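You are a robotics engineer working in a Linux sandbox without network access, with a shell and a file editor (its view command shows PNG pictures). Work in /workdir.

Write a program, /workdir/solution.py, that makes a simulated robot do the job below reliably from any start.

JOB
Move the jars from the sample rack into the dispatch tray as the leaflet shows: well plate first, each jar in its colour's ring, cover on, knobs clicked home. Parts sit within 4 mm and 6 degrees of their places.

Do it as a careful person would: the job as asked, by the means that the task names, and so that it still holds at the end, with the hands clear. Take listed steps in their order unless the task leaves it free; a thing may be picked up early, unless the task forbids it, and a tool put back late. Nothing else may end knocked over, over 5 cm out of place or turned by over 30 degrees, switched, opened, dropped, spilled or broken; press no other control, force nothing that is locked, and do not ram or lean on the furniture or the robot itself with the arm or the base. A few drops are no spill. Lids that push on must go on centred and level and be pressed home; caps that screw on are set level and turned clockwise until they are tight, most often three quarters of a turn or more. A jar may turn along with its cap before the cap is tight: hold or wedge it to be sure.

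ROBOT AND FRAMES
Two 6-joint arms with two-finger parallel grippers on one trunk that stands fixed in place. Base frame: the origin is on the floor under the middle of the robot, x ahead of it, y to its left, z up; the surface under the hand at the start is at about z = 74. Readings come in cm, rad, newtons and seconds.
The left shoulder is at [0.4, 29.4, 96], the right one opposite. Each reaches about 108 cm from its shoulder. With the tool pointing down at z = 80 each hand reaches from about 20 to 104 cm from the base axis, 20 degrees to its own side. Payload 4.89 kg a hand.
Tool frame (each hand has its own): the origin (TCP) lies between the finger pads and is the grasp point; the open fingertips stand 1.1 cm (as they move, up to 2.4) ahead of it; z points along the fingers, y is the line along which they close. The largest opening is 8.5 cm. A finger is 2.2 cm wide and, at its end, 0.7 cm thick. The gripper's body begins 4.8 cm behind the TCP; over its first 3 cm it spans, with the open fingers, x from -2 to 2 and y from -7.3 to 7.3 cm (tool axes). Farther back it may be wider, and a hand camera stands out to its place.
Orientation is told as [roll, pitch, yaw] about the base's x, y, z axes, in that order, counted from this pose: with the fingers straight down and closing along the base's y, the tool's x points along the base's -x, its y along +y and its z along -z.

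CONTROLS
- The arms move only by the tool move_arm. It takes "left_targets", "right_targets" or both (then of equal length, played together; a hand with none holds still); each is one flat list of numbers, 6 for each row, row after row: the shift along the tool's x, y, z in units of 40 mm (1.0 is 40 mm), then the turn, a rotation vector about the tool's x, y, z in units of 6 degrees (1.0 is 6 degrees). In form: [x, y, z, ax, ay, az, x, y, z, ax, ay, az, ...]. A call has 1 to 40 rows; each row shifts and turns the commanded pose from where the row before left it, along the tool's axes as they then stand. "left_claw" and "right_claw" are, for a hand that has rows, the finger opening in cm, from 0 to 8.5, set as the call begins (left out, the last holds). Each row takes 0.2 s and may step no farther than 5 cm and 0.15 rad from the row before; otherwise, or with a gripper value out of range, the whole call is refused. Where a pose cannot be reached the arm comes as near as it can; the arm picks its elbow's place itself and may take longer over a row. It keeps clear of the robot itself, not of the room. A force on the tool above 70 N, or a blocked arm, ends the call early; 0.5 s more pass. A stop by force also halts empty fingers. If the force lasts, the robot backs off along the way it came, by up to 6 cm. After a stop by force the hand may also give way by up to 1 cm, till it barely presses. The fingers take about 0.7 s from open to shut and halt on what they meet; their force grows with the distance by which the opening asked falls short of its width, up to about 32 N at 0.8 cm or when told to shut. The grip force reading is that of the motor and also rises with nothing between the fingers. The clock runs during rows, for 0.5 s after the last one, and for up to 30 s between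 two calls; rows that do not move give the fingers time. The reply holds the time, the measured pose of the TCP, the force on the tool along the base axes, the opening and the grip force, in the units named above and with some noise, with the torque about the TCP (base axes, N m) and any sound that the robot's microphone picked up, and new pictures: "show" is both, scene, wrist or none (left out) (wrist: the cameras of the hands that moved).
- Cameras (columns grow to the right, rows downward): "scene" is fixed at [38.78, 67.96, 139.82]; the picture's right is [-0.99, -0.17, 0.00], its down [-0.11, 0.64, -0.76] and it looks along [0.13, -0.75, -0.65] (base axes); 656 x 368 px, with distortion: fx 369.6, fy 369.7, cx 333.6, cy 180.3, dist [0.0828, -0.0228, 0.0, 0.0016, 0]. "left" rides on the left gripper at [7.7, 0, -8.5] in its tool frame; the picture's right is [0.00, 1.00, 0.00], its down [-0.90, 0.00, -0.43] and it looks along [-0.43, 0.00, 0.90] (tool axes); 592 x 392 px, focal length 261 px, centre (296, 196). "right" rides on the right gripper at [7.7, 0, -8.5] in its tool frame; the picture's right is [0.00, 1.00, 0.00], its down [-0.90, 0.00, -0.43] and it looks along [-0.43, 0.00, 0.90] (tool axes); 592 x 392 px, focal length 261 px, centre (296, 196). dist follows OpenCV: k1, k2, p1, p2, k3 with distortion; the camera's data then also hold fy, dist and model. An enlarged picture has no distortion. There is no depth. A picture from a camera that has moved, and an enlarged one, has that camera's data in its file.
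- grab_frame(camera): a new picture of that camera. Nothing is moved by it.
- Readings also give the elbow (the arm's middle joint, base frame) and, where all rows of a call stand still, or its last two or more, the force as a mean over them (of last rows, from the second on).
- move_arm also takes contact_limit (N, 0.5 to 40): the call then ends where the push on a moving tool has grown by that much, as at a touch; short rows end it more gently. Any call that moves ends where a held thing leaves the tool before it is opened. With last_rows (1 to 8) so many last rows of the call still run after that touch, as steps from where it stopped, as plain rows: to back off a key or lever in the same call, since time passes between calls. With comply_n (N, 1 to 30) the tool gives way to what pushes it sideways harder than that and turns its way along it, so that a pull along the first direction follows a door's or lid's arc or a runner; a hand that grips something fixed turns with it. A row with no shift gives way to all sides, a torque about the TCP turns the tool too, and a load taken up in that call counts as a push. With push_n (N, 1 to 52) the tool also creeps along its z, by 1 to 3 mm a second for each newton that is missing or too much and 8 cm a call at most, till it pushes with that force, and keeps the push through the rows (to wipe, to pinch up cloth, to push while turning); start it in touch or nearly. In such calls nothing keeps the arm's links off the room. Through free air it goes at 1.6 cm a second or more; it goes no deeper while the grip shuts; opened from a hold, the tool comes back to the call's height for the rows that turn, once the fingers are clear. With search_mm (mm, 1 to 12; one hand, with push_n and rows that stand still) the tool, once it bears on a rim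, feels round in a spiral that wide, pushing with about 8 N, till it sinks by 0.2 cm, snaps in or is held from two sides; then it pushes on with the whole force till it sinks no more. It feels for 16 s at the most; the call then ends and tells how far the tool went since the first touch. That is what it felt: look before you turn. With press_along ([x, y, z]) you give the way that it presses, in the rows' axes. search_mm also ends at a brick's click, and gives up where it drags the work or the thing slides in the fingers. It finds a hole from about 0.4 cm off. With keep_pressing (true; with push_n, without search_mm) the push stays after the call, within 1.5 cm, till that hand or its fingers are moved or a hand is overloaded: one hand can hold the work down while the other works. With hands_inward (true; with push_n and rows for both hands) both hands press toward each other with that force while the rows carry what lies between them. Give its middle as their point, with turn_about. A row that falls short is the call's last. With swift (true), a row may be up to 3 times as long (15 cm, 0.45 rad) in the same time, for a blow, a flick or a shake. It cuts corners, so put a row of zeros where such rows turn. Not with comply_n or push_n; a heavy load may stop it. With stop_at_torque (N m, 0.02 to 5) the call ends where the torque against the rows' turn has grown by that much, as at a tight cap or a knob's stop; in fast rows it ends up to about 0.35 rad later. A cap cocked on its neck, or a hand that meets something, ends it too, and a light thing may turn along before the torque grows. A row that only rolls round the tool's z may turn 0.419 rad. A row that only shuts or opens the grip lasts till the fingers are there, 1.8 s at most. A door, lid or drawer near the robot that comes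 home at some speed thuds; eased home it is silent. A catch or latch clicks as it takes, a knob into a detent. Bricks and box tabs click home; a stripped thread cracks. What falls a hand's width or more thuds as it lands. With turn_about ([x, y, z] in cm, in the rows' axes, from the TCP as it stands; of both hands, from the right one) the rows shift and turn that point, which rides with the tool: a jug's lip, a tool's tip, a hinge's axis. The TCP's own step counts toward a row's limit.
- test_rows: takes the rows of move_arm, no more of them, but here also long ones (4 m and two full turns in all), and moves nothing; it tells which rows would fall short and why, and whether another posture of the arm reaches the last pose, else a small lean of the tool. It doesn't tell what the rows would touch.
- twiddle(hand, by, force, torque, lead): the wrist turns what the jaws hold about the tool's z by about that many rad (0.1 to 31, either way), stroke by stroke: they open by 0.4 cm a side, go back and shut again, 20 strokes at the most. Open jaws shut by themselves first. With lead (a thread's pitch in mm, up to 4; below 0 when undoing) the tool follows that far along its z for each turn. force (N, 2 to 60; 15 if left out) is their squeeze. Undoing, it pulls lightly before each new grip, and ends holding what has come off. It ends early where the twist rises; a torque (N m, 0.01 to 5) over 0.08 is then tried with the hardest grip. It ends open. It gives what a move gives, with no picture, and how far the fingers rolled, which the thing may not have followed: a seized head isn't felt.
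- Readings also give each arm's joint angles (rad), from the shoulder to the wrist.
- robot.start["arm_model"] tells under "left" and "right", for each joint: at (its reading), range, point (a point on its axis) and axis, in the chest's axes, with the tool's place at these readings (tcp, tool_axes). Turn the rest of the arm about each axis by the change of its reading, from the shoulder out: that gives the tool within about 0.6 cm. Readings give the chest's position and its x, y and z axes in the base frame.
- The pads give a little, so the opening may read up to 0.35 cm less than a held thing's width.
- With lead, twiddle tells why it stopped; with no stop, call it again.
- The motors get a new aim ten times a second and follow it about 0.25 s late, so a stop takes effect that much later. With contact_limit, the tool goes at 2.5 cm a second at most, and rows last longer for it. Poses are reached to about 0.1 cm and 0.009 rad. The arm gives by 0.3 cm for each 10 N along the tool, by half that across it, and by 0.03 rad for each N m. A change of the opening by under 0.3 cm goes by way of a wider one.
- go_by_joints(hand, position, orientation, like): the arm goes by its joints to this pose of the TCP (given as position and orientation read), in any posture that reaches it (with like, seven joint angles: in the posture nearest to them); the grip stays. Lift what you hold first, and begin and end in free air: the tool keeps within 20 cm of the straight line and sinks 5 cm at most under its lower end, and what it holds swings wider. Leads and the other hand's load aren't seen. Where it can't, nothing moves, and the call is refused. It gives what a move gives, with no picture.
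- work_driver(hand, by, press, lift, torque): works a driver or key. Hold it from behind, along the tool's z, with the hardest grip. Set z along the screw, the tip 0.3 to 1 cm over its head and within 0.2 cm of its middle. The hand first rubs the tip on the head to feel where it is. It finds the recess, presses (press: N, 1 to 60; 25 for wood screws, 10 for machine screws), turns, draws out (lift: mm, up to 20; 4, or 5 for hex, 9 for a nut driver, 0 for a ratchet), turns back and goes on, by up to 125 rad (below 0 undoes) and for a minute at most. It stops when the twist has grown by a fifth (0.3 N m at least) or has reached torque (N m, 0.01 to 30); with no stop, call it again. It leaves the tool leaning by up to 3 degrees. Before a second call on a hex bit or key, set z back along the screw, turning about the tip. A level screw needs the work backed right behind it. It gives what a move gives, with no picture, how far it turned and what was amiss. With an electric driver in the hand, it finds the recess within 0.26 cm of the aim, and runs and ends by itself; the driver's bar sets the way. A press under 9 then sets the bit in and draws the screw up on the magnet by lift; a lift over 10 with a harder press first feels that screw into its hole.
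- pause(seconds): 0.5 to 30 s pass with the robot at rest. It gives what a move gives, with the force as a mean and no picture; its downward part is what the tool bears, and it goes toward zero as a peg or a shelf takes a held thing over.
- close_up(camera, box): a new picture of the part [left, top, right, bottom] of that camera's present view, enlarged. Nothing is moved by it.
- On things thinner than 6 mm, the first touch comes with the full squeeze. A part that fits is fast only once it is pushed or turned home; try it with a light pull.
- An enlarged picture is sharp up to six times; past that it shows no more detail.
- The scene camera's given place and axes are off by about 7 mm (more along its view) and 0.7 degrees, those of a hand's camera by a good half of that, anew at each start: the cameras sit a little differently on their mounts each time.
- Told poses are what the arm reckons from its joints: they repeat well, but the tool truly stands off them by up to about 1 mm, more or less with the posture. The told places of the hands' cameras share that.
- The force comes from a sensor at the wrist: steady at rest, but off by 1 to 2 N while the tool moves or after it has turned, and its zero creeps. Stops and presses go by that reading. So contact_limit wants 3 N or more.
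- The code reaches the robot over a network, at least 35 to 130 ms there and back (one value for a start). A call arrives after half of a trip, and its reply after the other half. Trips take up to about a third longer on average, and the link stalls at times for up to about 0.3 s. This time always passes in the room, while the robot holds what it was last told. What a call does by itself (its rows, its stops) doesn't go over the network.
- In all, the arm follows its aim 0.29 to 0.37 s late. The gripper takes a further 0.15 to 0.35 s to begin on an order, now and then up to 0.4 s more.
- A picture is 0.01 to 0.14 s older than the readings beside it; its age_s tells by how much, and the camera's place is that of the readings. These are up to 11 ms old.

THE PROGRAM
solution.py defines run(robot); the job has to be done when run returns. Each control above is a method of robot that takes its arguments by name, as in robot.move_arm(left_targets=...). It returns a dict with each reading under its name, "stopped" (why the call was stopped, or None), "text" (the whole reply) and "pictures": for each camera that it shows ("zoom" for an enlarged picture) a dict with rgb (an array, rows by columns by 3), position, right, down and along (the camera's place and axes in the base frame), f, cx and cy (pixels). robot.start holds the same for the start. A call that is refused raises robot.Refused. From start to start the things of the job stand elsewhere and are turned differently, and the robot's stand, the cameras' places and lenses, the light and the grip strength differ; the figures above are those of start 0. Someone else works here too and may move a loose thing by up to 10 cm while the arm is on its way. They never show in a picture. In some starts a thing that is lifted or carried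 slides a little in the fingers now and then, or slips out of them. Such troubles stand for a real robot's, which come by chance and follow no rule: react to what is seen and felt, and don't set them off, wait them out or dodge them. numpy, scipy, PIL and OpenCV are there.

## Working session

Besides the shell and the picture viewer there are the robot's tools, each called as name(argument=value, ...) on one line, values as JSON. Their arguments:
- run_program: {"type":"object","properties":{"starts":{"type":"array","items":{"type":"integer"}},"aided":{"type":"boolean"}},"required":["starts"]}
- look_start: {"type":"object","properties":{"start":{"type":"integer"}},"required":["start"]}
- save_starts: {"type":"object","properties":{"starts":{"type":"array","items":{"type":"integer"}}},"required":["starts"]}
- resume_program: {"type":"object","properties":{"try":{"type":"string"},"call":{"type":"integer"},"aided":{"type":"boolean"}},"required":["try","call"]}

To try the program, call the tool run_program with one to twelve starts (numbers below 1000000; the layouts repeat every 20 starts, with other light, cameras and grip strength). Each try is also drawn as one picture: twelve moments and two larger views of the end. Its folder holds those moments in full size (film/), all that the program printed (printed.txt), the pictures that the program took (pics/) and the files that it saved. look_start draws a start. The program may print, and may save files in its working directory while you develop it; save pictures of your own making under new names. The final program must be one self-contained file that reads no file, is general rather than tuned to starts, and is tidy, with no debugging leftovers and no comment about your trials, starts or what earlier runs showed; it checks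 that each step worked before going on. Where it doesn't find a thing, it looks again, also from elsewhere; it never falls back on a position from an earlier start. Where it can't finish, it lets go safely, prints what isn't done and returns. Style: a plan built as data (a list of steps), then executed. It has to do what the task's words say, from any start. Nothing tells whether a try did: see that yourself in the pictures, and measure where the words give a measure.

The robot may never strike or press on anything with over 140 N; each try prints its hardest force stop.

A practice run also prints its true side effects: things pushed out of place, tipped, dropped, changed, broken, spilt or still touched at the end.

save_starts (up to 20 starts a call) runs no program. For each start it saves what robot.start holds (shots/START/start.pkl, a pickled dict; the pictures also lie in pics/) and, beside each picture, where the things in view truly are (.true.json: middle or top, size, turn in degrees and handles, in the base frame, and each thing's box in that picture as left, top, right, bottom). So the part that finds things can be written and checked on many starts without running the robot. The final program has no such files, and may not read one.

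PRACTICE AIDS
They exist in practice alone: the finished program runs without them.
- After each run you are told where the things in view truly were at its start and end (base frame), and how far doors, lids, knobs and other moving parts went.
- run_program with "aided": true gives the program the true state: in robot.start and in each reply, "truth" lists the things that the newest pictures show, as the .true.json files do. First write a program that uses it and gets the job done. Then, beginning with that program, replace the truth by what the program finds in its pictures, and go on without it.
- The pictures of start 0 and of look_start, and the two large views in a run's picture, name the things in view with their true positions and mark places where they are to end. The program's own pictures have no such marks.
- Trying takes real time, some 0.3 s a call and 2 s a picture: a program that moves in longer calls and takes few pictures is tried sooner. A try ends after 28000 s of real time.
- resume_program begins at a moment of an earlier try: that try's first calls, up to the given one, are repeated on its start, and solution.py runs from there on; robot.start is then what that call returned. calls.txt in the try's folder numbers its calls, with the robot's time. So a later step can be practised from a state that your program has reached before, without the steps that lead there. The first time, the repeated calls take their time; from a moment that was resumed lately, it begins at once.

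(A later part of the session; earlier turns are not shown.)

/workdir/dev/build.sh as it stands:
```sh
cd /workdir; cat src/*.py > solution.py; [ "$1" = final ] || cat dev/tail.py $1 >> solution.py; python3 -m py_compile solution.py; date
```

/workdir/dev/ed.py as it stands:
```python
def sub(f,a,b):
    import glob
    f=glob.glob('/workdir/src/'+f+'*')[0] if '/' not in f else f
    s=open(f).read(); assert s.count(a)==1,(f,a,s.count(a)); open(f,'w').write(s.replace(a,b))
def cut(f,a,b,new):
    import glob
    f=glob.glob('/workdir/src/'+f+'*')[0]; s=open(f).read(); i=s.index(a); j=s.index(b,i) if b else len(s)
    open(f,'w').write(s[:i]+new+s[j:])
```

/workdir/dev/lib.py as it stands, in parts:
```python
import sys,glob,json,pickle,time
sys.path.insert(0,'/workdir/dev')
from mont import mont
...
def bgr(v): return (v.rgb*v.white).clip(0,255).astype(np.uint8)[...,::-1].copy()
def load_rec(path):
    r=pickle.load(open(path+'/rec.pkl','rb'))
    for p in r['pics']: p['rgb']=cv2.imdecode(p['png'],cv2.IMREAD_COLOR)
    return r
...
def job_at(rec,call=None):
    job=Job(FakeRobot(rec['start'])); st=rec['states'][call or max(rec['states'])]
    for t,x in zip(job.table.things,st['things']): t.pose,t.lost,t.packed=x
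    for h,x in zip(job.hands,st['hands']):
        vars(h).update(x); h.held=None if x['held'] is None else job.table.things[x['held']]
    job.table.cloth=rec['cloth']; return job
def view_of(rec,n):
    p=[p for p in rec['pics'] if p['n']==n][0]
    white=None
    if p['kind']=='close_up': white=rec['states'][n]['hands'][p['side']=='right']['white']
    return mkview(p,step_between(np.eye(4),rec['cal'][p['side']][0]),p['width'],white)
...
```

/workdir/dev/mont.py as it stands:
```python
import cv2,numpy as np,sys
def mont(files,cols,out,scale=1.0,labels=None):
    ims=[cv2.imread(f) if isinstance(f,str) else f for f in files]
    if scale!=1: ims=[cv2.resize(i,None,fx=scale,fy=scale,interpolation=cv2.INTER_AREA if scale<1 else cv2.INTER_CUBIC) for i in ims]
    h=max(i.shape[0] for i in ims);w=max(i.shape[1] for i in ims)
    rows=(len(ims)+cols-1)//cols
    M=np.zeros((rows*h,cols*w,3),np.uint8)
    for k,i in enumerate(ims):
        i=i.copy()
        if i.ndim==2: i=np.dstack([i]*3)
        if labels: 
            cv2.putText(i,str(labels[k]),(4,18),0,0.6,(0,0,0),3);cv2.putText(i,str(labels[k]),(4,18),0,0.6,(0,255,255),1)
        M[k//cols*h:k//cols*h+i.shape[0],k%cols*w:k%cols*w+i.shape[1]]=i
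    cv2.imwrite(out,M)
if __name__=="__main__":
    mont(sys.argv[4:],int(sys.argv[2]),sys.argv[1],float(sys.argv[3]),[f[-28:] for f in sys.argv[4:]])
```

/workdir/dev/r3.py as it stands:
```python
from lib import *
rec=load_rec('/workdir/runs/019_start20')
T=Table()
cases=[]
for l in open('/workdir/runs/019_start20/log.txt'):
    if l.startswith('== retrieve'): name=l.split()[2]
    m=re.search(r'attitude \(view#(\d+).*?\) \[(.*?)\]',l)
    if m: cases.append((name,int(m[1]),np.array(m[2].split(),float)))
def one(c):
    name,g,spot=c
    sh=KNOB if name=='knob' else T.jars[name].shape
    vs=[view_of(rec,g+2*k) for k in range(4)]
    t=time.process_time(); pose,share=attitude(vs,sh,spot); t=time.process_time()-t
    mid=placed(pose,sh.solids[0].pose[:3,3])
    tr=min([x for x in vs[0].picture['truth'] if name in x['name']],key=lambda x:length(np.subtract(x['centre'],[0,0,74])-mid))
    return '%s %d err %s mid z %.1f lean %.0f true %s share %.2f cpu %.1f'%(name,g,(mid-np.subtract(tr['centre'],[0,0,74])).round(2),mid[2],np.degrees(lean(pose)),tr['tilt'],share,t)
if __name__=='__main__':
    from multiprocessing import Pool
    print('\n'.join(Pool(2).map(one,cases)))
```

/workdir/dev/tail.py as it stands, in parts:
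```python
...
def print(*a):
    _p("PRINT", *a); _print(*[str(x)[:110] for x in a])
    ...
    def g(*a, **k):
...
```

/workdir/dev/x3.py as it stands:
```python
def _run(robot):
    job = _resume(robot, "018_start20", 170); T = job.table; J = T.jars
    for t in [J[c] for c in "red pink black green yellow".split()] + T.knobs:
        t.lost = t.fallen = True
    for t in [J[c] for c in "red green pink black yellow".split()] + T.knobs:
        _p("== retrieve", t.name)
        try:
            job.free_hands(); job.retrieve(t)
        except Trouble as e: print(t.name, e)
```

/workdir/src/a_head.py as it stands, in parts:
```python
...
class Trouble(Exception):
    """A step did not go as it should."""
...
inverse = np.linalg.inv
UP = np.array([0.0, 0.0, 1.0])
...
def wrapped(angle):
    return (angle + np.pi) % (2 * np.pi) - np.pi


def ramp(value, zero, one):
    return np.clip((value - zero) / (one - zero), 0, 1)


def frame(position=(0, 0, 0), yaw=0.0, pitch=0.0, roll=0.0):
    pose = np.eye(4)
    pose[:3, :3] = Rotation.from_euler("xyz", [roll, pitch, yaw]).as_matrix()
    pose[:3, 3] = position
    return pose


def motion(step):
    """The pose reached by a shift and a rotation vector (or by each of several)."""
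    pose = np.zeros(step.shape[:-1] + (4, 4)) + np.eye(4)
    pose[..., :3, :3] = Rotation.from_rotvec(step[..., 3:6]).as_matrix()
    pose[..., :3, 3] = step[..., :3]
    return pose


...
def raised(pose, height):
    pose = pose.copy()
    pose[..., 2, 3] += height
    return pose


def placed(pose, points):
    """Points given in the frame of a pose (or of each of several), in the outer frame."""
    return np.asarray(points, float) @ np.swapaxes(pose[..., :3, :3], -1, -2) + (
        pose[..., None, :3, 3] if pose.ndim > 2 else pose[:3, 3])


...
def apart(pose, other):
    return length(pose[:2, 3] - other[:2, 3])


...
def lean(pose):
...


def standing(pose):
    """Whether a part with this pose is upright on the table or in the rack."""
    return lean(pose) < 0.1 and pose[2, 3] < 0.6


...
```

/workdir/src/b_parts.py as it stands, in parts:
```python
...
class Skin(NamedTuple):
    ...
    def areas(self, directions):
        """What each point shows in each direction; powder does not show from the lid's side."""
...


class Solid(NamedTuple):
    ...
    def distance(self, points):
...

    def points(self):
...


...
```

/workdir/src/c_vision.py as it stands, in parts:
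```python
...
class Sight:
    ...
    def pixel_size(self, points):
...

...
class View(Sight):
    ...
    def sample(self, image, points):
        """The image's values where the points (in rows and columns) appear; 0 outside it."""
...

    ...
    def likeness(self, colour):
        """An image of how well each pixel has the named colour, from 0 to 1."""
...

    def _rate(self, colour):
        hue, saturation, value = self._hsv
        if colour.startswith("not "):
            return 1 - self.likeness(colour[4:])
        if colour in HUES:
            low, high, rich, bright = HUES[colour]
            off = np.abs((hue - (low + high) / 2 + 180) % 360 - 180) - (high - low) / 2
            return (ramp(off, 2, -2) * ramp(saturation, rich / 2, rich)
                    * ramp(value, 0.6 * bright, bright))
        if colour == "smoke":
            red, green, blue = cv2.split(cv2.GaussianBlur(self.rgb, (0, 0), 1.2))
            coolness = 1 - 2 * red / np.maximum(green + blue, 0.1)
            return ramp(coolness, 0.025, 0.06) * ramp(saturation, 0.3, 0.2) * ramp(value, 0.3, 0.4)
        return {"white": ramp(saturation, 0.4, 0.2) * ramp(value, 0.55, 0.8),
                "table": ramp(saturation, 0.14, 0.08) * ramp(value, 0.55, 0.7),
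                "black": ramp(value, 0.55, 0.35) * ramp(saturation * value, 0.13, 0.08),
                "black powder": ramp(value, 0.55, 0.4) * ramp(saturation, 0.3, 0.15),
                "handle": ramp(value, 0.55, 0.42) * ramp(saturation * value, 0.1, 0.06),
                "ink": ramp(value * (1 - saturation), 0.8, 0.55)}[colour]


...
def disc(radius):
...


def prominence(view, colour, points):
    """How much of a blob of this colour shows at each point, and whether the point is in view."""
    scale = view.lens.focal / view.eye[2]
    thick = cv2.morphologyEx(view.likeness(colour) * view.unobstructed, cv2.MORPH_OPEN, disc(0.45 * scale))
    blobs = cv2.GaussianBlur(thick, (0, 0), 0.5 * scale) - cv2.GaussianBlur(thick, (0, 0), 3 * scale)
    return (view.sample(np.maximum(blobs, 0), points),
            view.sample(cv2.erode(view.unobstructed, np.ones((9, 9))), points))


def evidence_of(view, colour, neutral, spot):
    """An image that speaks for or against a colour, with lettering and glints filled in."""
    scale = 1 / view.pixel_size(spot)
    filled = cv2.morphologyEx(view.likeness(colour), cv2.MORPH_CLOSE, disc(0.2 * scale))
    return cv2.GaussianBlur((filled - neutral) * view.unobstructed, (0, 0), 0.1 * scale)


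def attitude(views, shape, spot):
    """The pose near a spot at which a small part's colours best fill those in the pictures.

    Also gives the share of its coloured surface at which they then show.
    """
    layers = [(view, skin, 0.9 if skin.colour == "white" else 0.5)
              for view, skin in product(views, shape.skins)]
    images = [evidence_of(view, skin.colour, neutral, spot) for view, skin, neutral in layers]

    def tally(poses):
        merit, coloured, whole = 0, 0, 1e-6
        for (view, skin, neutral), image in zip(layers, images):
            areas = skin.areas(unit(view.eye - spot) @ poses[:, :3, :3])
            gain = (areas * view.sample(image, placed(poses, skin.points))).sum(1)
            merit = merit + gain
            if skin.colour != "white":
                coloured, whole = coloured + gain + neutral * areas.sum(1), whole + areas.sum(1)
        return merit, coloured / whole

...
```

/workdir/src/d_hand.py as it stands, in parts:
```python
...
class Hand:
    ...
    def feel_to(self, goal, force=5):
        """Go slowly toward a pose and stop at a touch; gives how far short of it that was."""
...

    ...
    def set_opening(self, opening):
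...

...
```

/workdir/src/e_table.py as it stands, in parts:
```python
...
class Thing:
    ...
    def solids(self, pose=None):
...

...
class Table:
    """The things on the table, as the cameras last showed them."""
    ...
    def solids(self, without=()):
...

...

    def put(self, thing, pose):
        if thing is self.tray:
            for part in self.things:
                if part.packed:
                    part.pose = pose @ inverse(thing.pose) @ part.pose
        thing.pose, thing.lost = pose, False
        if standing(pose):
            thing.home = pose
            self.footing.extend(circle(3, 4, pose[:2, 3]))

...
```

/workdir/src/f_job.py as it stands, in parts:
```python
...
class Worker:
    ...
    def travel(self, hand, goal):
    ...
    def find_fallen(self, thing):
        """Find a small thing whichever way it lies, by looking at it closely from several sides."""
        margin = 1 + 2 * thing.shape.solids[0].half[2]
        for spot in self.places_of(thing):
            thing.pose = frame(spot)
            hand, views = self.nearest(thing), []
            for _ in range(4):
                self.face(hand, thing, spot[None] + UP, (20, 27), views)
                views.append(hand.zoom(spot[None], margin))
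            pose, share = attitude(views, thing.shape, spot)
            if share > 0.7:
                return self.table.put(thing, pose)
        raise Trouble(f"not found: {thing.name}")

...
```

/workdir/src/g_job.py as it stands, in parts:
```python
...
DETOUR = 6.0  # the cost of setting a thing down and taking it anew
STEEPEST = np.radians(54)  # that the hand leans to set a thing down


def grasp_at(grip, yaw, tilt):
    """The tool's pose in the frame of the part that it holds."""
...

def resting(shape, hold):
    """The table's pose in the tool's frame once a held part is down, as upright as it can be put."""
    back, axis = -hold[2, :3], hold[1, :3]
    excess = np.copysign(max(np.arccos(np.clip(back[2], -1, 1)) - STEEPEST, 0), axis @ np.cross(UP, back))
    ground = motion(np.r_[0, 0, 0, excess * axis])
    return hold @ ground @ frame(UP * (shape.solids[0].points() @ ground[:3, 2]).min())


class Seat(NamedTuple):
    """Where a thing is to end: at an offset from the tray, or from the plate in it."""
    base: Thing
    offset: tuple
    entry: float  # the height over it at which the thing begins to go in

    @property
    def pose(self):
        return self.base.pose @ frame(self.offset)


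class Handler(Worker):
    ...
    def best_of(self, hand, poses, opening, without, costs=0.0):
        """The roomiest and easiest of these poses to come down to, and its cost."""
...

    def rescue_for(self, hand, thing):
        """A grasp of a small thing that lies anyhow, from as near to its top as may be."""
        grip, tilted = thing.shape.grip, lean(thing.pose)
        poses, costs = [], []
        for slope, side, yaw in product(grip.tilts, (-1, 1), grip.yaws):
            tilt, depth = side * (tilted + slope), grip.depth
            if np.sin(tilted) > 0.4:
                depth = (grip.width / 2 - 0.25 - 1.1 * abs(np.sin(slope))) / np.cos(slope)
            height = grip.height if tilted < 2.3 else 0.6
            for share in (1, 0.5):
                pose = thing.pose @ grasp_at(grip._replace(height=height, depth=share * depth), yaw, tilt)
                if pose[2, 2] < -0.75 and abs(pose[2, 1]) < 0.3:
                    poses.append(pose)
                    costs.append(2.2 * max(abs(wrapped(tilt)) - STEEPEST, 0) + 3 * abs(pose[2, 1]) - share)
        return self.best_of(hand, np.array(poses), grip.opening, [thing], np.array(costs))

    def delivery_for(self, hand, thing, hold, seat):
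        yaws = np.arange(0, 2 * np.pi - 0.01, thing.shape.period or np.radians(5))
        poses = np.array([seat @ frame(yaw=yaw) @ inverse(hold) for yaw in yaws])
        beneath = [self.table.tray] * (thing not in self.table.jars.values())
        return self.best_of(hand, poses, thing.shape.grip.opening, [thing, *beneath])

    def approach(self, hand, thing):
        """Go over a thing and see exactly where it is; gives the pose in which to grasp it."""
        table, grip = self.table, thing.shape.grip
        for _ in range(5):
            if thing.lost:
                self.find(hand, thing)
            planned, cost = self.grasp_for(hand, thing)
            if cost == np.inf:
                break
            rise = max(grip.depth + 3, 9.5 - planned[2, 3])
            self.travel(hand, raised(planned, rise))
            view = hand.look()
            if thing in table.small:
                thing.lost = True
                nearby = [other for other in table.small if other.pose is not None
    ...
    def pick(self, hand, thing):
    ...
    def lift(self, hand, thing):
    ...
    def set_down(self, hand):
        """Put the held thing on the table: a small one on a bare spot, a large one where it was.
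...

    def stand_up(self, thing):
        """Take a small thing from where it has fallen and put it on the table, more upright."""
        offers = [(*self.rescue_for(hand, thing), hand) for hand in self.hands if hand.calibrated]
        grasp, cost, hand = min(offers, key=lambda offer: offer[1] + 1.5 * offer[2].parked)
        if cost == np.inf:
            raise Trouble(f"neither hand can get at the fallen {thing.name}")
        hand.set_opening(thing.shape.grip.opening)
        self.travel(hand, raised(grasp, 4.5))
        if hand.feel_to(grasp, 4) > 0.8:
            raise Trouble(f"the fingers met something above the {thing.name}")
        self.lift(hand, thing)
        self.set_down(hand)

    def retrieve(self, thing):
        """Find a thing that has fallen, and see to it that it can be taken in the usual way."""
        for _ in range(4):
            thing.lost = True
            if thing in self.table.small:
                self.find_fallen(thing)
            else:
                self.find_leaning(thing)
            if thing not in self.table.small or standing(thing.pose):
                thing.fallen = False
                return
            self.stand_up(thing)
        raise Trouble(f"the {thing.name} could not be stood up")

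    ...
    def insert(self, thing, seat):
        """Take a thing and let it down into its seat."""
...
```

```bash
cd /workdir && cat > /tmp/e6.py <<'EOF'
import sys; sys.path.insert(0,'/workdir/dev')
from ed import *
sub('a_','return lean(pose) < 0.1 and pose[2, 3] < 0.6','return lean(pose) < 0.2 and pose[2, 3] < 0.6')
sub('f_','''            if share > 0.7:
''','''            if share > 0.72 and self.table.vacant(thing, pose):
''')
sub('e_','''    def put(self, thing, pose):''','''    def vacant(self, thing, pose):
        """Whether a small thing could have this pose: over the table and outside the others."""
        body = thing.solids(pose)[0]
        middle, hollow = body.pose[:3, 3], [self.rack, self.tray, self.plate]
        return middle[2] > body.radius - 0.6 and all(
            solid.distance(middle) > 0.5 for solid in self.solids([thing, *hollow]))

    def put(self, thing, pose):''')
sub('g_','''STEEPEST = np.radians(54)  # that the hand leans to set a thing down
''','''STEEPEST = np.radians([-54, 38])  # that the hand can lean, either way, to set a thing down
''')
cut('g_','def resting(','class Seat','''def resting(shape, hold):
    """The table's pose in the tool's frame once a held part is down, as upright as it can be put."""
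    tilt = np.arctan2(-hold[0, 2], -hold[2, 2])
    ground = motion(np.r_[0, 0, 0, (tilt - np.clip(tilt, *STEEPEST)) * hold[1, :3]])
    return hold @ ground @ frame(UP * (shape.solids[0].points() @ ground[:3, 2]).min())


''')
cut('g_','    def rescue_for(','    def delivery_for(','''    def rescue_for(self, hand, thing):
        """A grasp of a small thing that lies anyhow, from as near to its top as may be."""
        grip, tilted = thing.shape.grip, lean(thing.pose)
        grip = grip if tilted < 2.3 else grip._replace(height=0.6)
        poses, costs = [], []
        for slope, side, share in product(grip.tilts, (-1, 1), (1, 0.5, -0.25)):
            tilt, depth = wrapped(side * (tilted + slope)), grip.depth
            if np.sin(tilted) > 0.4:
                depth = (grip.width / 2 - 0.25 - 1.1 * abs(np.sin(slope))) / np.cos(slope)
            grasp = grasp_at(grip._replace(depth=share * depth), 0, tilt)
            for pose in thing.pose @ motion(np.outer(grip.yaws, np.r_[0, 0, 0, UP])) @ grasp:
                if pose[2, 2] < -0.75 and abs(pose[2, 1]) < 0.3:
                    poses.append(pose)
                    costs.append(2.2 * abs(tilt - np.clip(tilt, *STEEPEST)) + 3 * abs(pose[2, 1])
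                                 + 2 * (1 - share) ** 2)
        return self.best_of(hand, np.array(poses), grip.opening, [thing], np.array(costs))

''')
cut('g_','    def stand_up(','    def retrieve(','''    def handiest(self, choose, thing):
        """The hand that can best take a thing and its grasp, as choose() rates them; or None."""
        offers = [(hand, *choose(hand, thing)) for hand in self.hands if hand.calibrated]
        hand, grasp, cost = min(offers, key=lambda offer: offer[2] + 1.5 * offer[0].parked)
        return (hand, grasp) if cost < np.inf else (None, None)

    def make_room(self, thing):
        """Set aside the small thing that stands nearest to one that no hand can get at."""
        others = [other for other in self.table.small if other is not thing and not other.lost
                  and not other.fallen and not (other.packed and self.table.cover.packed)
                  and apart(other.pose, thing.pose) < 12]
        for other in sorted(others, key=lambda other: apart(other.pose, thing.solids()[0].pose)):
            hand = self.handiest(self.grasp_for, other)[0]
            if hand:
                self.pick(hand, other)
                return self.set_down(hand)
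        raise Trouble(f"neither hand can get at the {thing.name}")

    def stand_up(self, thing):
        """Take a small thing from where it has fallen and put it on the table, more upright."""
        hand, grasp = self.handiest(self.rescue_for, thing)
        if not hand:
            return self.make_room(thing)
        hand.set_opening(thing.shape.grip.opening)
        self.travel(hand, raised(grasp, 4.5))
        if hand.feel_to(grasp, 4) > 0.8:
            raise Trouble(f"the fingers met something above the {thing.name}")
        self.lift(hand, thing)
        self.set_down(hand)

''')
sub('g_','''        for _ in range(4):
            thing.lost = True
            if thing in self.table.small:
                self.find_fallen''','''        for _ in range(5):
            thing.lost = True
            if thing in self.table.small:
                self.find_fallen''')
EOF
python3 /tmp/e6.py; cd dev; cat > r5.py <<'EOF'
from lib import *
sh=Table().jars['red'].shape
for t in (-90,-60,-20,0,30,70):
    hold=inverse(grasp_at(sh.grip,0.7,np.radians(t)))
    r=resting(sh,hold); tool=inverse(r); part=tool@hold
    print(t, 'tool tilt %.0f part lean %.0f lowest %.2f'%(np.degrees(np.arctan2(-r[0,2],-r[2,2])),np.degrees(lean(part)),placed(part,sh.solids[0].points())[:,2].min()))
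rec=load_rec('/workdir/runs/019_start20')
for call,name in ((422,'yellow'),(256,'green'),(521,1),(436,0)):
    job=job_at(rec,call); T=job.table
    th=T.jars[name] if name in T.jars else T.knobs[name]
    for h in job.hands:
        t=time.process_time(); g,c=job.rescue_for(h,th); hold=inverse(g)@th.pose
        print(name,h.side,g[:3,3],'lean %.0f rel %.0f cost %.2f cpu %.1f'%(180-np.degrees(lean(g)),np.degrees(np.arctan2(-hold[0,2],-hold[2,2])),c,time.process_time()-t))
EOF
python3 r5.py
```

```text
-90 tool tilt 142 part lean 52 lowest -0.00
-60 tool tilt 82 part lean 22 lowest 0.00
-20 tool tilt 20 part lean 0 lowest 0.00
0 tool tilt -0 part lean 0 lowest 0.00
30 tool tilt -30 part lean 0 lowest -0.00
70 tool tilt -86 part lean 16 lowest 0.00
yellow left [ 67.42 -20.18   4.24] lean 3 rel 70 cost inf cpu 0.1
yellow right [ 67.42 -20.18   4.24] lean 3 rel 70 cost inf cpu 0.2
green left [ 39.643 -30.431   3.312] lean 11 rel 96 cost 7.07 cpu 0.1
green right [ 39.484 -31.554   2.736] lean 38 rel 68 cost 7.09 cpu 0.1
1 left [ 53.316 -16.794   4.059] lean 1 rel 78 cost 6.07 cpu 0.1
1 right [ 53.316 -16.794   4.059] lean 1 rel 78 cost 6.11 cpu 0.2
0 left [ 31.646 -11.42    2.703] lean 30 rel 54 cost 1.10 cpu 0.1
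0 right [ 31.646 -11.42    2.703] lean 30 rel 54 cost 1.21 cpu 0.1
```

```bash
cd /workdir && python3 - <<'EOF'
import sys; sys.path.insert(0,'/workdir/dev')
from ed import *
sub('g_','np.radians([-54, 38])','np.radians([-38, 54])')
sub('g_','tilt = np.arctan2(-hold[0, 2], -hold[2, 2])','tilt = np.arctan2(hold[0, 2], -hold[2, 2])')
EOF
cd dev; sed -i 's/arctan2(-r\[0,2\]/arctan2(r[0,2]/; s/arctan2(-hold\[0,2\]/arctan2(hold[0,2]/' r5.py; python3 r5.py
```

```text
-90 tool tilt -38 part lean 52 lowest 0.00
-60 tool tilt -38 part lean 22 lowest 0.00
-20 tool tilt -20 part lean 0 lowest 0.00
0 tool tilt 0 part lean 0 lowest 0.00
30 tool tilt 30 part lean 0 lowest -0.00
70 tool tilt 54 part lean 16 lowest -0.00
yellow left [ 67.42 -20.18   4.24] lean 3 rel -70 cost inf cpu 0.1
yellow right [ 67.42 -20.18   4.24] lean 3 rel -70 cost inf cpu 0.2
green left [ 39.643 -30.431   3.312] lean 11 rel 96 cost 7.46 cpu 0.1
green right [ 39.643 -30.431   3.312] lean 11 rel 96 cost 7.27 cpu 0.1
1 left [ 53.316 -16.794   4.059] lean 1 rel 78 cost 5.95 cpu 0.1
1 right [ 53.316 -16.794   4.059] lean 1 rel 78 cost 5.91 cpu 0.1
0 left [ 31.836 -11.622   2.636] lean 38 rel -46 cost 1.60 cpu 0.1
0 right [ 31.646 -11.42    2.703] lean 30 rel 54 cost 1.28 cpu 0.1
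```

```bash
cd /workdir && sed -i 's/"red green pink black yellow"/"green black yellow"/' dev/x3.py && bash dev/build.sh dev/x3.py
```

```text
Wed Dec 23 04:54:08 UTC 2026
```

resume_program(try="018_start20", call=170, aided=true)

```text
start 20: the program ran to its end; ended at 929 s after 247 calls; force stops 0; side effects: none; picture: runs/020_start20/film.png
truly, at the start (base frame, cm): dispatch tray middle [43.9, 3.9, 77.6], turned 126.0 degrees; well plate middle [54.2, 27.4, 74.7], turned 1.0 degrees; red powder jar middle [83.5, -29.1, 76.6], turned -131.0 degrees; orange powder jar middle [63.8, -23.4, 77.0], turned -120.0 degrees; yellow powder jar middle [69.8, -18.5, 77.0], turned -5.0 degrees; green powder jar middle [52.8, -22.3, 77.0], turned -166.0 degrees; blue powder jar middle [69.2, -24.0, 77.0], turned -97.0 degrees; purple powder jar middle [64.3, -17.9, 77.0], turned -28.0 degrees; pink powder jar middle [79.9, -18.8, 76.6], turned -42.0 degrees; black powder jar middle [37.7, -31.8, 76.6], turned -91.0 degrees; jar cover middle [66.5, 2.3, 75.3], turned -86.0 degrees; press knob middle [77.1, -30.7, 74.9], turned 59.0 degrees; press knob middle [29.3, -18.5, 74.9], turned 54.0 degrees; teal t-shirt middle [56.9, -43.6, 78.6], its own corners (two of the hem, then the upper outer ends) [[66.7, -47.9, 74.2], [63.5, -46.0, 74.1], [66.6, -39.6, 77.1], [66.5, -41.0, 74.4]], the middle of its top edge [51.0, -41.4, 81.9], 12% lying open; leaflet middle [85.7, 10.0, 87.3], turned -89.0 degrees; sample rack middle [61.3, -20.4, 74.8], turned -6.0 degrees
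truly, at the end (base frame, cm): dispatch tray middle [43.9, 3.9, 77.6], turned 126.0 degrees; well plate middle [44.0, 3.8, 75.4], turned 126.0 degrees; green powder jar middle [40.3, -23.9, 76.6], turned 25.0 degrees; purple powder jar middle [37.9, -14.2, 76.6], turned -13.0 degrees; black powder jar middle [39.0, -9.0, 75.7], turned -60.0 degrees; jar cover middle [66.5, 2.3, 75.3], turned -86.0 degrees; press knob middle [31.1, -17.6, 75.0], turned -106.0 degrees; press knob middle [28.7, -17.2, 74.9], turned -96.0 degrees; sample rack middle [61.3, -20.4, 74.8], turned -6.0 degrees; teal t-shirt middle [56.7, -43.6, 78.3], its own corners (two of the hem, then the upper outer ends) [[66.8, -47.9, 74.2], [63.5, -46.0, 74.1], [66.5, -39.5, 77.2], [66.5, -41.0, 74.4]], the middle of its top edge [50.0, -41.2, 81.0], 13% lying open
black jar the right hand has no clear way
yellow jar the fingers did not close on the yellow jar
knob the right arm was stopped: stopped in row 3 (right hand): the held thing left the tool; the commanded pose is 
cpu 58 s, 92 pictures
```

```bash
cd /workdir; grep -E "==|attitude|rescue_for|PRINT|> stand_up|> set_down|> let_go|> pick|STOP" runs/020_start20/log.txt | sed -E 's/^ +/ /' | cut -c1-200
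```

```text
== retrieve green jar
 attitude (view#178,view#180,view#182,view#184) [ 40.85  -27.108   1.65 ] -> middle [ 40.58  -25.751   1.664] axis [0.167 0.986 0.018] lean 89 share 0.95
 > stand_up (green jar)
 < rescue_for (left,green jar) -> ([40.99 -23.42 2.70 | r-0.9 p-20.0 y-99.3],1.29)
 < rescue_for (right,green jar) -> ([40.99 -23.42 2.70 | r-0.9 p-20.0 y-99.3],1.64)
 > set_down (right)
 #192 t399.0 right 9 {'contact_limit': 4} [39.95, -24.3, 79.51] [-0.002, 0.941, 1.042] F [0.1, 0.0, 1.4] w 3.51 23.8 STOP stopped in row 9 (right hand): the force on the tool changed by as much as was
 > let_go (right)
 attitude (view#202,view#204,view#206,view#208) [ 40.204 -23.216   5.55 ] -> middle [ 40.238 -23.857   2.545] axis [ 0.026 -0.017  1.   ] lean 2 share 0.96
== retrieve black jar
 attitude (view#216,view#218,view#220,view#222) [47.313  2.73   4.25 ] -> middle [48.478  3.794  3.388] axis [0.774 0.59  0.231] lean 77 share 0.91
 > stand_up (black jar)
 < rescue_for (left,black jar) -> ([50.28 5.11 5.45 | r-1.5 p-10.0 y-142.1],2.51)
 < rescue_for (right,black jar) -> ([50.28 5.11 5.45 | r1.5 p10.0 y37.9],3.07)
 > set_down (right)
 #228 t480.2 right 9 {'contact_limit': 4} [37.02, -9.69, 80.03] [0.0, -0.661, 0.518] F [0.2, 0.0, 0.5] w 3.59 23.7 STOP stopped in row 9 (right hand): the force on the tool changed by as much as was a
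 > let_go (right)
 attitude (view#238,view#240,view#242,view#244) [37.619 -8.946  1.   ] -> middle [ 36.817 -10.26    0.837] axis [-0.812 -0.527 -0.251] lean 105 share 0.94
 attitude (view#246,view#248,view#250,view#252) [64.762  3.378  2.95 ] -> middle [65.962  2.689 -1.147] axis [-0.899 -0.069 -0.432] lean 116 share 0.98
 attitude (view#254,view#256,view#258,view#260) [ 18.231 -29.054   2.95 ] -> middle [ 14.641 -30.642   6.788] axis [-0.445 -0.539  0.715] lean 44 share 0.85
 > stand_up (black jar)
 < rescue_for (left,black jar) -> ([13.73 -31.70 8.99 | r1.8 p-0.0 y-127.8],0.44)
 < rescue_for (right,black jar) -> ([14.18 -31.11 9.17 | r-2.2 p38.0 y50.8],2.85)
PRINT black jar the right hand has no clear way
== retrieve yellow jar
 attitude (view#269,view#271,view#273,view#275) [ 69.932 -18.027   2.95 ] -> middle [ 69.088 -19.17    3.051] axis [-0.703 -0.599  0.383] lean 67 share 0.88
 > stand_up (yellow jar)
 < rescue_for (left,yellow jar) -> ([67.71 -20.41 4.58 | r-4.0 p-0.1 y-141.2],inf)
 < rescue_for (right,yellow jar) -> ([67.71 -20.41 4.58 | r-4.0 p-0.1 y-141.2],inf)
 > pick (right,purple jar)
 > set_down (right)
 #285 t610.9 right 9 {'contact_limit': 4} [38.05, -14.23, 78.93] [0.004, 0.005, -0.611] F [-0.1, 0.1, 0.4] w 3.55 23.4 STOP stopped in row 9 (right hand): the force on the tool changed by as much as w
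 > let_go (right)
 attitude (view#295,view#297,view#299,view#301) [ 69.932 -18.027   2.3  ] -> middle [ 69.037 -19.182   2.893] axis [-0.699 -0.59   0.405] lean 66 share 0.90
 > stand_up (yellow jar)
 < rescue_for (left,yellow jar) -> ([67.81 -19.23 6.07 | r-16.3 p20.2 y41.4],8.30)
 < rescue_for (right,yellow jar) -> ([67.81 -19.23 6.07 | r-16.3 p20.2 y41.4],8.05)
 #303 t654.1 right 11 {'contact_limit': 4} [67.9, -19.25, 80.52] [-0.286, 0.351, 0.721] F [0.1, 0.1, 0.7] w 5.03 0.2 STOP stopped in row 11 (right hand): the force on the tool changed by as much as wa
 #304 t656.6 right 2 {'right_claw': 2.4000000000000004} [67.83, -19.28, 80.48] [-0.288, 0.349, 0.723] F [0.4, 0.0, 1.5] w 2.81 7.1 STOP stopped in row 2 (right hand): the held thing left the tool 
PRINT yellow jar the fingers did not close on the yellow jar
== retrieve knob
 #305 t657.7 right 16  [67.89, -19.37, 82.6] [-0.29, 0.346, 0.722] F [0.3, 0.1, -0.5] w 2.33 0.1 STOP stopped in row 3 (right hand): the held thing left the tool 
PRINT knob the right arm was stopped: stopped in row 3 (right hand): the held thing left the tool; the commanded pose is now the measured one
== retrieve knob
 attitude (view#313,view#315,view#317,view#319) [ 52.483 -16.73    2.3  ] -> middle [ 52.302 -16.657   2.237] axis [-0.286  0.047 -0.957] lean 163 share 0.92
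 > stand_up (knob)
 < rescue_for (left,knob) -> ([52.39 -16.65 4.45 | r-0.8 p-0.0 y-11.9],5.89)
 < rescue_for (right,knob) -> ([52.39 -16.69 4.45 | r0.7 p-0.0 y-7.1],5.86)
 > set_down (right)
 #326 t713.6 right 9 {'contact_limit': 4} [29.66, -17.1, 76.44] [-0.009, 0.944, 1.907] F [-0.1, -0.1, 1.3] w 1.89 19.3 STOP stopped in row 9 (right hand): the force on the tool changed by as much as w
 > let_go (right)
 attitude (view#336,view#338,view#340,view#342) [ 30.51  -10.243   1.   ] -> middle [ 30.615 -10.394   0.889] axis [ 0.681 -0.718  0.144] lean 82 share 0.89
 > stand_up (knob)
 < rescue_for (left,knob) -> ([31.44 -11.28 2.77 | r0.2 p20.0 y-46.4],1.74)
 < rescue_for (right,knob) -> ([31.23 -11.05 2.71 | r-0.2 p-10.0 y133.6],1.21)
 > set_down (right)
 #348 t763.8 right 9 {'contact_limit': 4} [29.7, -17.24, 78.8] [-0.012, 0.94, 1.911] F [0.2, -0.4, 0.1] w 2.15 24.3 STOP stopped in row 5 (right hand): the force on the tool changed by as much as was 
 > let_go (right)
 attitude (view#358,view#360,view#362,view#364) [ 28.571 -18.027   1.   ] -> middle [ 29.778 -17.773   0.726] axis [ 0.694  0.245 -0.677] lean 133 share 0.93
 > stand_up (knob)
 < rescue_for (left,knob) -> ([29.57 -17.84 2.51 | r0.3 p-0.0 y-160.3],3.22)
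 < rescue_for (right,knob) -> ([30.00 -17.68 2.51 | r-0.3 p10.0 y19.6],4.64)
 > set_down (right)
 #370 t819.0 right 9 {'contact_limit': 4} [29.74, -17.99, 77.7] [-0.004, -0.663, -0.435] F [-0.2, 0.3, -0.2] w 1.85 18.3 STOP stopped in row 7 (right hand): the force on the tool changed by as much as
 > let_go (right)
 attitude (view#380,view#382,view#384,view#386) [ 28.571 -17.378   1.   ] -> middle [ 28.784 -17.292   0.499] axis [-0.005  0.011  1.   ] lean 1 share 0.91
 attitude (view#388,view#390,view#392,view#394) [ 35.68  -18.027   1.   ] -> middle [ 35.787 -18.044   0.963] axis [ 0.231 -0.96   0.162] lean 81 share 0.86
 > stand_up (knob)
 < rescue_for (left,knob) -> ([35.95 -18.94 2.79 | r-1.7 p-10.0 y104.1],2.54)
 < rescue_for (right,knob) -> ([35.95 -18.94 2.79 | r-1.7 p-10.0 y104.1],2.50)
 > set_down (right)
 #401 t892.5 right 9 {'contact_limit': 4} [29.79, -17.22, 78.2] [0.003, 0.937, 1.922] F [0.0, -0.1, 1.2] w 2.15 23.5 STOP stopped in row 6 (right hand): the force on the tool changed by as much as was
 > let_go (right)
 attitude (view#411,view#413,view#415,view#417) [ 28.571 -17.378   1.   ] -> middle [ 28.763 -17.227   0.515] axis [-0.018 -0.013  1.   ] lean 1 share 0.92
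```

```bash
cd /workdir/dev; cat > r6.py <<'EOF'
from lib import *
rec=load_rec('/workdir/runs/020_start20')
ims=[]
for g in (238,216,246):
    vs=[view_of(rec,g+2*k) for k in range(4)]
    ims+=[bgr(v) for v in vs]
    ims+=[np.dstack([(v.likeness(c)*255).astype(np.uint8) for c in ('white','black powder','black')]) for v in vs]
mont(ims,4,'/workdir/view/a.png',0.55)
v=view_of(rec,238); print(v.white)
for n in (238,240,216):
    v=view_of(rec,n); h,s,val=v._hsv; print(np.histogram(val[(s<0.2)],bins=np.arange(0,0.7,0.05))[0])
EOF
python3 r6.py
```

```text
[191.228 189.277 180.496]
[   0    2    2  289  979 3798 2533 1742 2372 4006 7262 7646 6891]
[    0     0     4   198   860  6959  5589  1817  2764  4083  7177 10045 11349]
[   46    41    50   288  2216  5766  5354  3177  2248  2969  4616  9026 12152]
```

View /workdir/view/a.png

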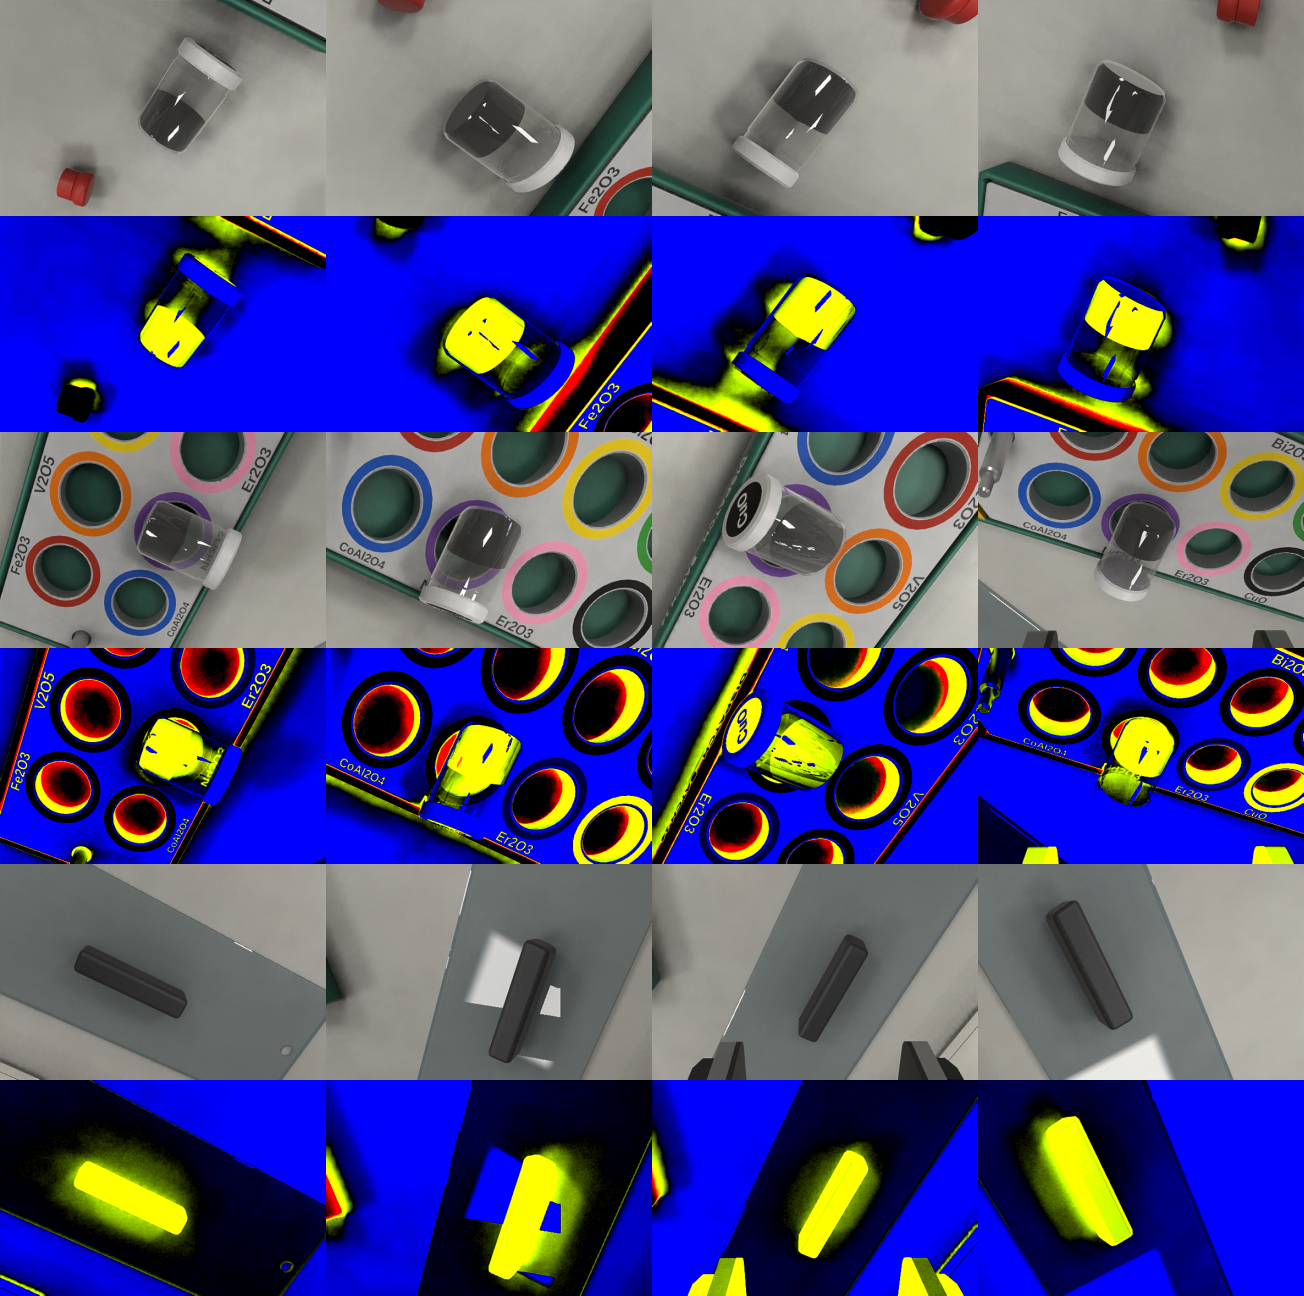

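```bash
cd /workdir && cat > /tmp/e7.py <<'EOF'
import sys; sys.path.insert(0,'/workdir/dev')
from ed import *
cut('c_','def prominence(','def attitude(','''def prominence(view, colour, points):
    """How much of a small blob of this colour shows at each point, and whether that is in view."""
    scale = view.lens.focal / view.eye[2]
    thick = cv2.morphologyEx(view.likeness(colour) * view.unobstructed, cv2.MORPH_OPEN, disc(0.45 * scale))
    blobs = cv2.morphologyEx(thick, cv2.MORPH_TOPHAT, disc(2.5 * scale))
    return (view.sample(cv2.GaussianBlur(blobs, (0, 0), 0.5 * scale), points),
            view.sample(cv2.erode(view.unobstructed, disc(4)), points))


def evidence_of(view, colour, spot):
    """An image that speaks for or against a colour; for white, a narrow bright band speaks most."""
    scale = 1 / view.pixel_size(spot)
    evidence = cv2.morphologyEx(view.likeness(colour), cv2.MORPH_CLOSE, disc(0.17 * scale)) - 0.5
    if colour == "white":
        bands = cv2.morphologyEx(cv2.GaussianBlur(view.rgb.min(2), (0, 0), 1.5), cv2.MORPH_TOPHAT,
                                 disc(0.8 * scale))
        evidence -= 0.5 * ramp(bands, 0.15, 0.04)
    return cv2.GaussianBlur(evidence * view.unobstructed, (0, 0), 0.1 * scale)


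''')
sub('c_','''    layers = [(view, skin, 0.9 if skin.colour == "white" else 0.5)
              for view, skin in product(views, shape.skins)]
    images = [evidence_of(view, skin.colour, neutral, spot) for view, skin, neutral in layers]
''','''    layers = [(view, skin, evidence_of(view, skin.colour, spot))
              for view, skin in product(views, shape.skins)]
''')
sub('c_','for (view, skin, neutral), image in zip(layers, images):','for view, skin, image in layers:')
sub('c_','''coloured, whole = coloured + gain + neutral * areas.sum(1), whole + areas.sum(1)
        return merit, coloured / whole''','''coloured, whole = coloured + gain, whole + areas.sum(1)
        return merit, 0.5 + coloured / whole''')
sub('c_','"black powder": ramp(value, 0.55, 0.4)','"black powder": ramp(value, 0.5, 0.38)')
sub('e_','middle[2] > body.radius - 0.6','middle[2] > body.radius - 0.8')
sub('g_','costs.append(2.2 * abs(tilt','costs.append(5 * abs(tilt')
EOF
python3 /tmp/e7.py; cd dev; sed -i "s#019_start20#'+sys.argv[1]+'#g" r3.py; python3 r3.py 020_start20; python3 r3.py 019_start20 | head -19
```

```text
green 178 err [-0.01 -0.06 -0.05] mid z 1.7 lean 89 true 88 share 0.95 cpu 4.3
green 202 err [-0.06  0.04 -0.06] mid z 2.5 lean 2 true 0 share 0.95 cpu 3.8
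black 216 err [ 0.05 -0.01 -0.2 ] mid z 3.4 lean 77 true 79 share 0.88 cpu 4.0
black 238 err [ 0.04  0.04 -0.18] mid z 1.5 lean 88 true 88 share 0.92 cpu 4.2
black 246 err [26.99 11.83 -2.52] mid z -0.8 lean 121 true 88 share 0.97 cpu 4.1
black 254 err [-24.37 -21.16   5.54] mid z 7.2 lean 43 true 88 share 0.85 cpu 3.7
yellow 269 err [0.09 0.01 0.04] mid z 3.0 lean 67 true 65 share 0.88 cpu 4.0
yellow 295 err [ 0.04  0.01 -0.11] mid z 2.9 lean 66 true 65 share 0.91 cpu 3.8
knob 313 err [ 0.   -0.06 -0.06] mid z 2.2 lean 163 true 162 share 0.92 cpu 3.0
knob 336 err [ 0.11  0.01 -0.11] mid z 0.9 lean 82 true 81 share 0.89 cpu 2.6
knob 358 err [-0.32 -0.07 -0.27] mid z 0.7 lean 133 true 80 share 0.93 cpu 3.2
knob 380 err [-0.02  0.01 -0.4 ] mid z 0.5 lean 1 true 180 share 0.91 cpu 2.9
knob 388 err [ 0.08 -0.03 -0.04] mid z 1.0 lean 80 true 81 share 0.86 cpu 3.0
knob 411 err [ 0.05 -0.05 -0.13] mid z 0.8 lean 178 true 180 share 0.92 cpu 2.4
red 178 err [-26.58  13.33   1.48] mid z 4.1 lean 156 true 0 share 0.31 cpu 3.6
red 186 err [ 0.04 -0.07 -0.03] mid z 2.6 lean 1 true 0 share 0.85 cpu 3.6
red 194 err [ 0.31  0.08 -0.03] mid z 2.6 lean 7 true 0 share 0.90 cpu 3.7
red 220 err [-34.65   8.82  -1.77] mid z 0.8 lean 107 true 0 share 0.66 cpu 3.3
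red 228 err [-55.69  14.65  -4.3 ] mid z -1.7 lean 13 true 0 share 0.74 cpu 2.9
red 236 err [-0.09  0.03 -0.04] mid z 2.6 lean 3 true 0 share 0.88 cpu 3.2
green 250 err [-0.02 -0.06 -0.1 ] mid z 1.6 lean 88 true 88 share 0.91 cpu 3.2
pink 264 err [ 0.12 -0.06 -0.12] mid z 3.1 lean 89 true 87 share 0.92 cpu 3.8
pink 288 err [-0.02  0.02 -0.11] mid z 2.5 lean 2 true 0 share 0.97 cpu 3.2
pink 296 err [-0.02 -0.04 -0.08] mid z 2.5 lean 2 true 0 share 0.98 cpu 3.4
pink 322 err [-0.03 -0.03 -0.11] mid z 2.5 lean 2 true 0 share 0.97 cpu 3.5
pink 330 err [-0.04 -0.05 -0.04] mid z 2.6 lean 2 true 0 share 0.98 cpu 3.5
black 344 err [-0.04 -0.03 -0.16] mid z 3.4 lean 79 true 79 share 0.74 cpu 3.7
black 352 err [19.32 -3.24 -3.64] mid z -0.0 lean 110 true 79 share 0.79 cpu 3.5
black 360 err [17.58 -2.31 -3.74] mid z -0.1 lean 124 true 79 share 0.81 cpu 3.6
black 386 err [ 0.01 -0.08 -0.24] mid z 3.4 lean 79 true 79 share 0.75 cpu 3.5
black 394 err [19.36 -3.06 -3.79] mid z -0.2 lean 110 true 79 share 0.83 cpu 3.7
black 402 err [ 10.57 -34.42   3.26] mid z 6.9 lean 157 true 79 share 0.14 cpu 3.5
yellow 416 err [ 0.02  0.02 -0.12] mid z 2.9 lean 68 true 65 share 0.87 cpu 3.1
```

```bash
cd /workdir/dev; cat > r6.py <<'EOF'
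from lib import *
rec=load_rec('/workdir/runs/020_start20')
ims=[]
for g in (336,358,380,388):
    vs=[view_of(rec,g+2*k) for k in range(4)]
    ims+=[bgr(v)[86:306,156:436] for v in vs]
    print([round(1/v.pixel_size(np.array([30,-15,1.])),1) for v in vs])
mont(ims,4,'/workdir/view/a.png',1.3)
EOF
python3 r6.py
```

```text
[np.float64(56.1), np.float64(60.1), np.float64(57.8), np.float64(54.8)]
[np.float64(60.1), np.float64(53.9), np.float64(58.9), np.float64(53.7)]
[np.float64(58.1), np.float64(59.9), np.float64(58.1), np.float64(55.3)]
[np.float64(57.7), np.float64(58.0), np.float64(62.2), np.float64(39.3)]
```

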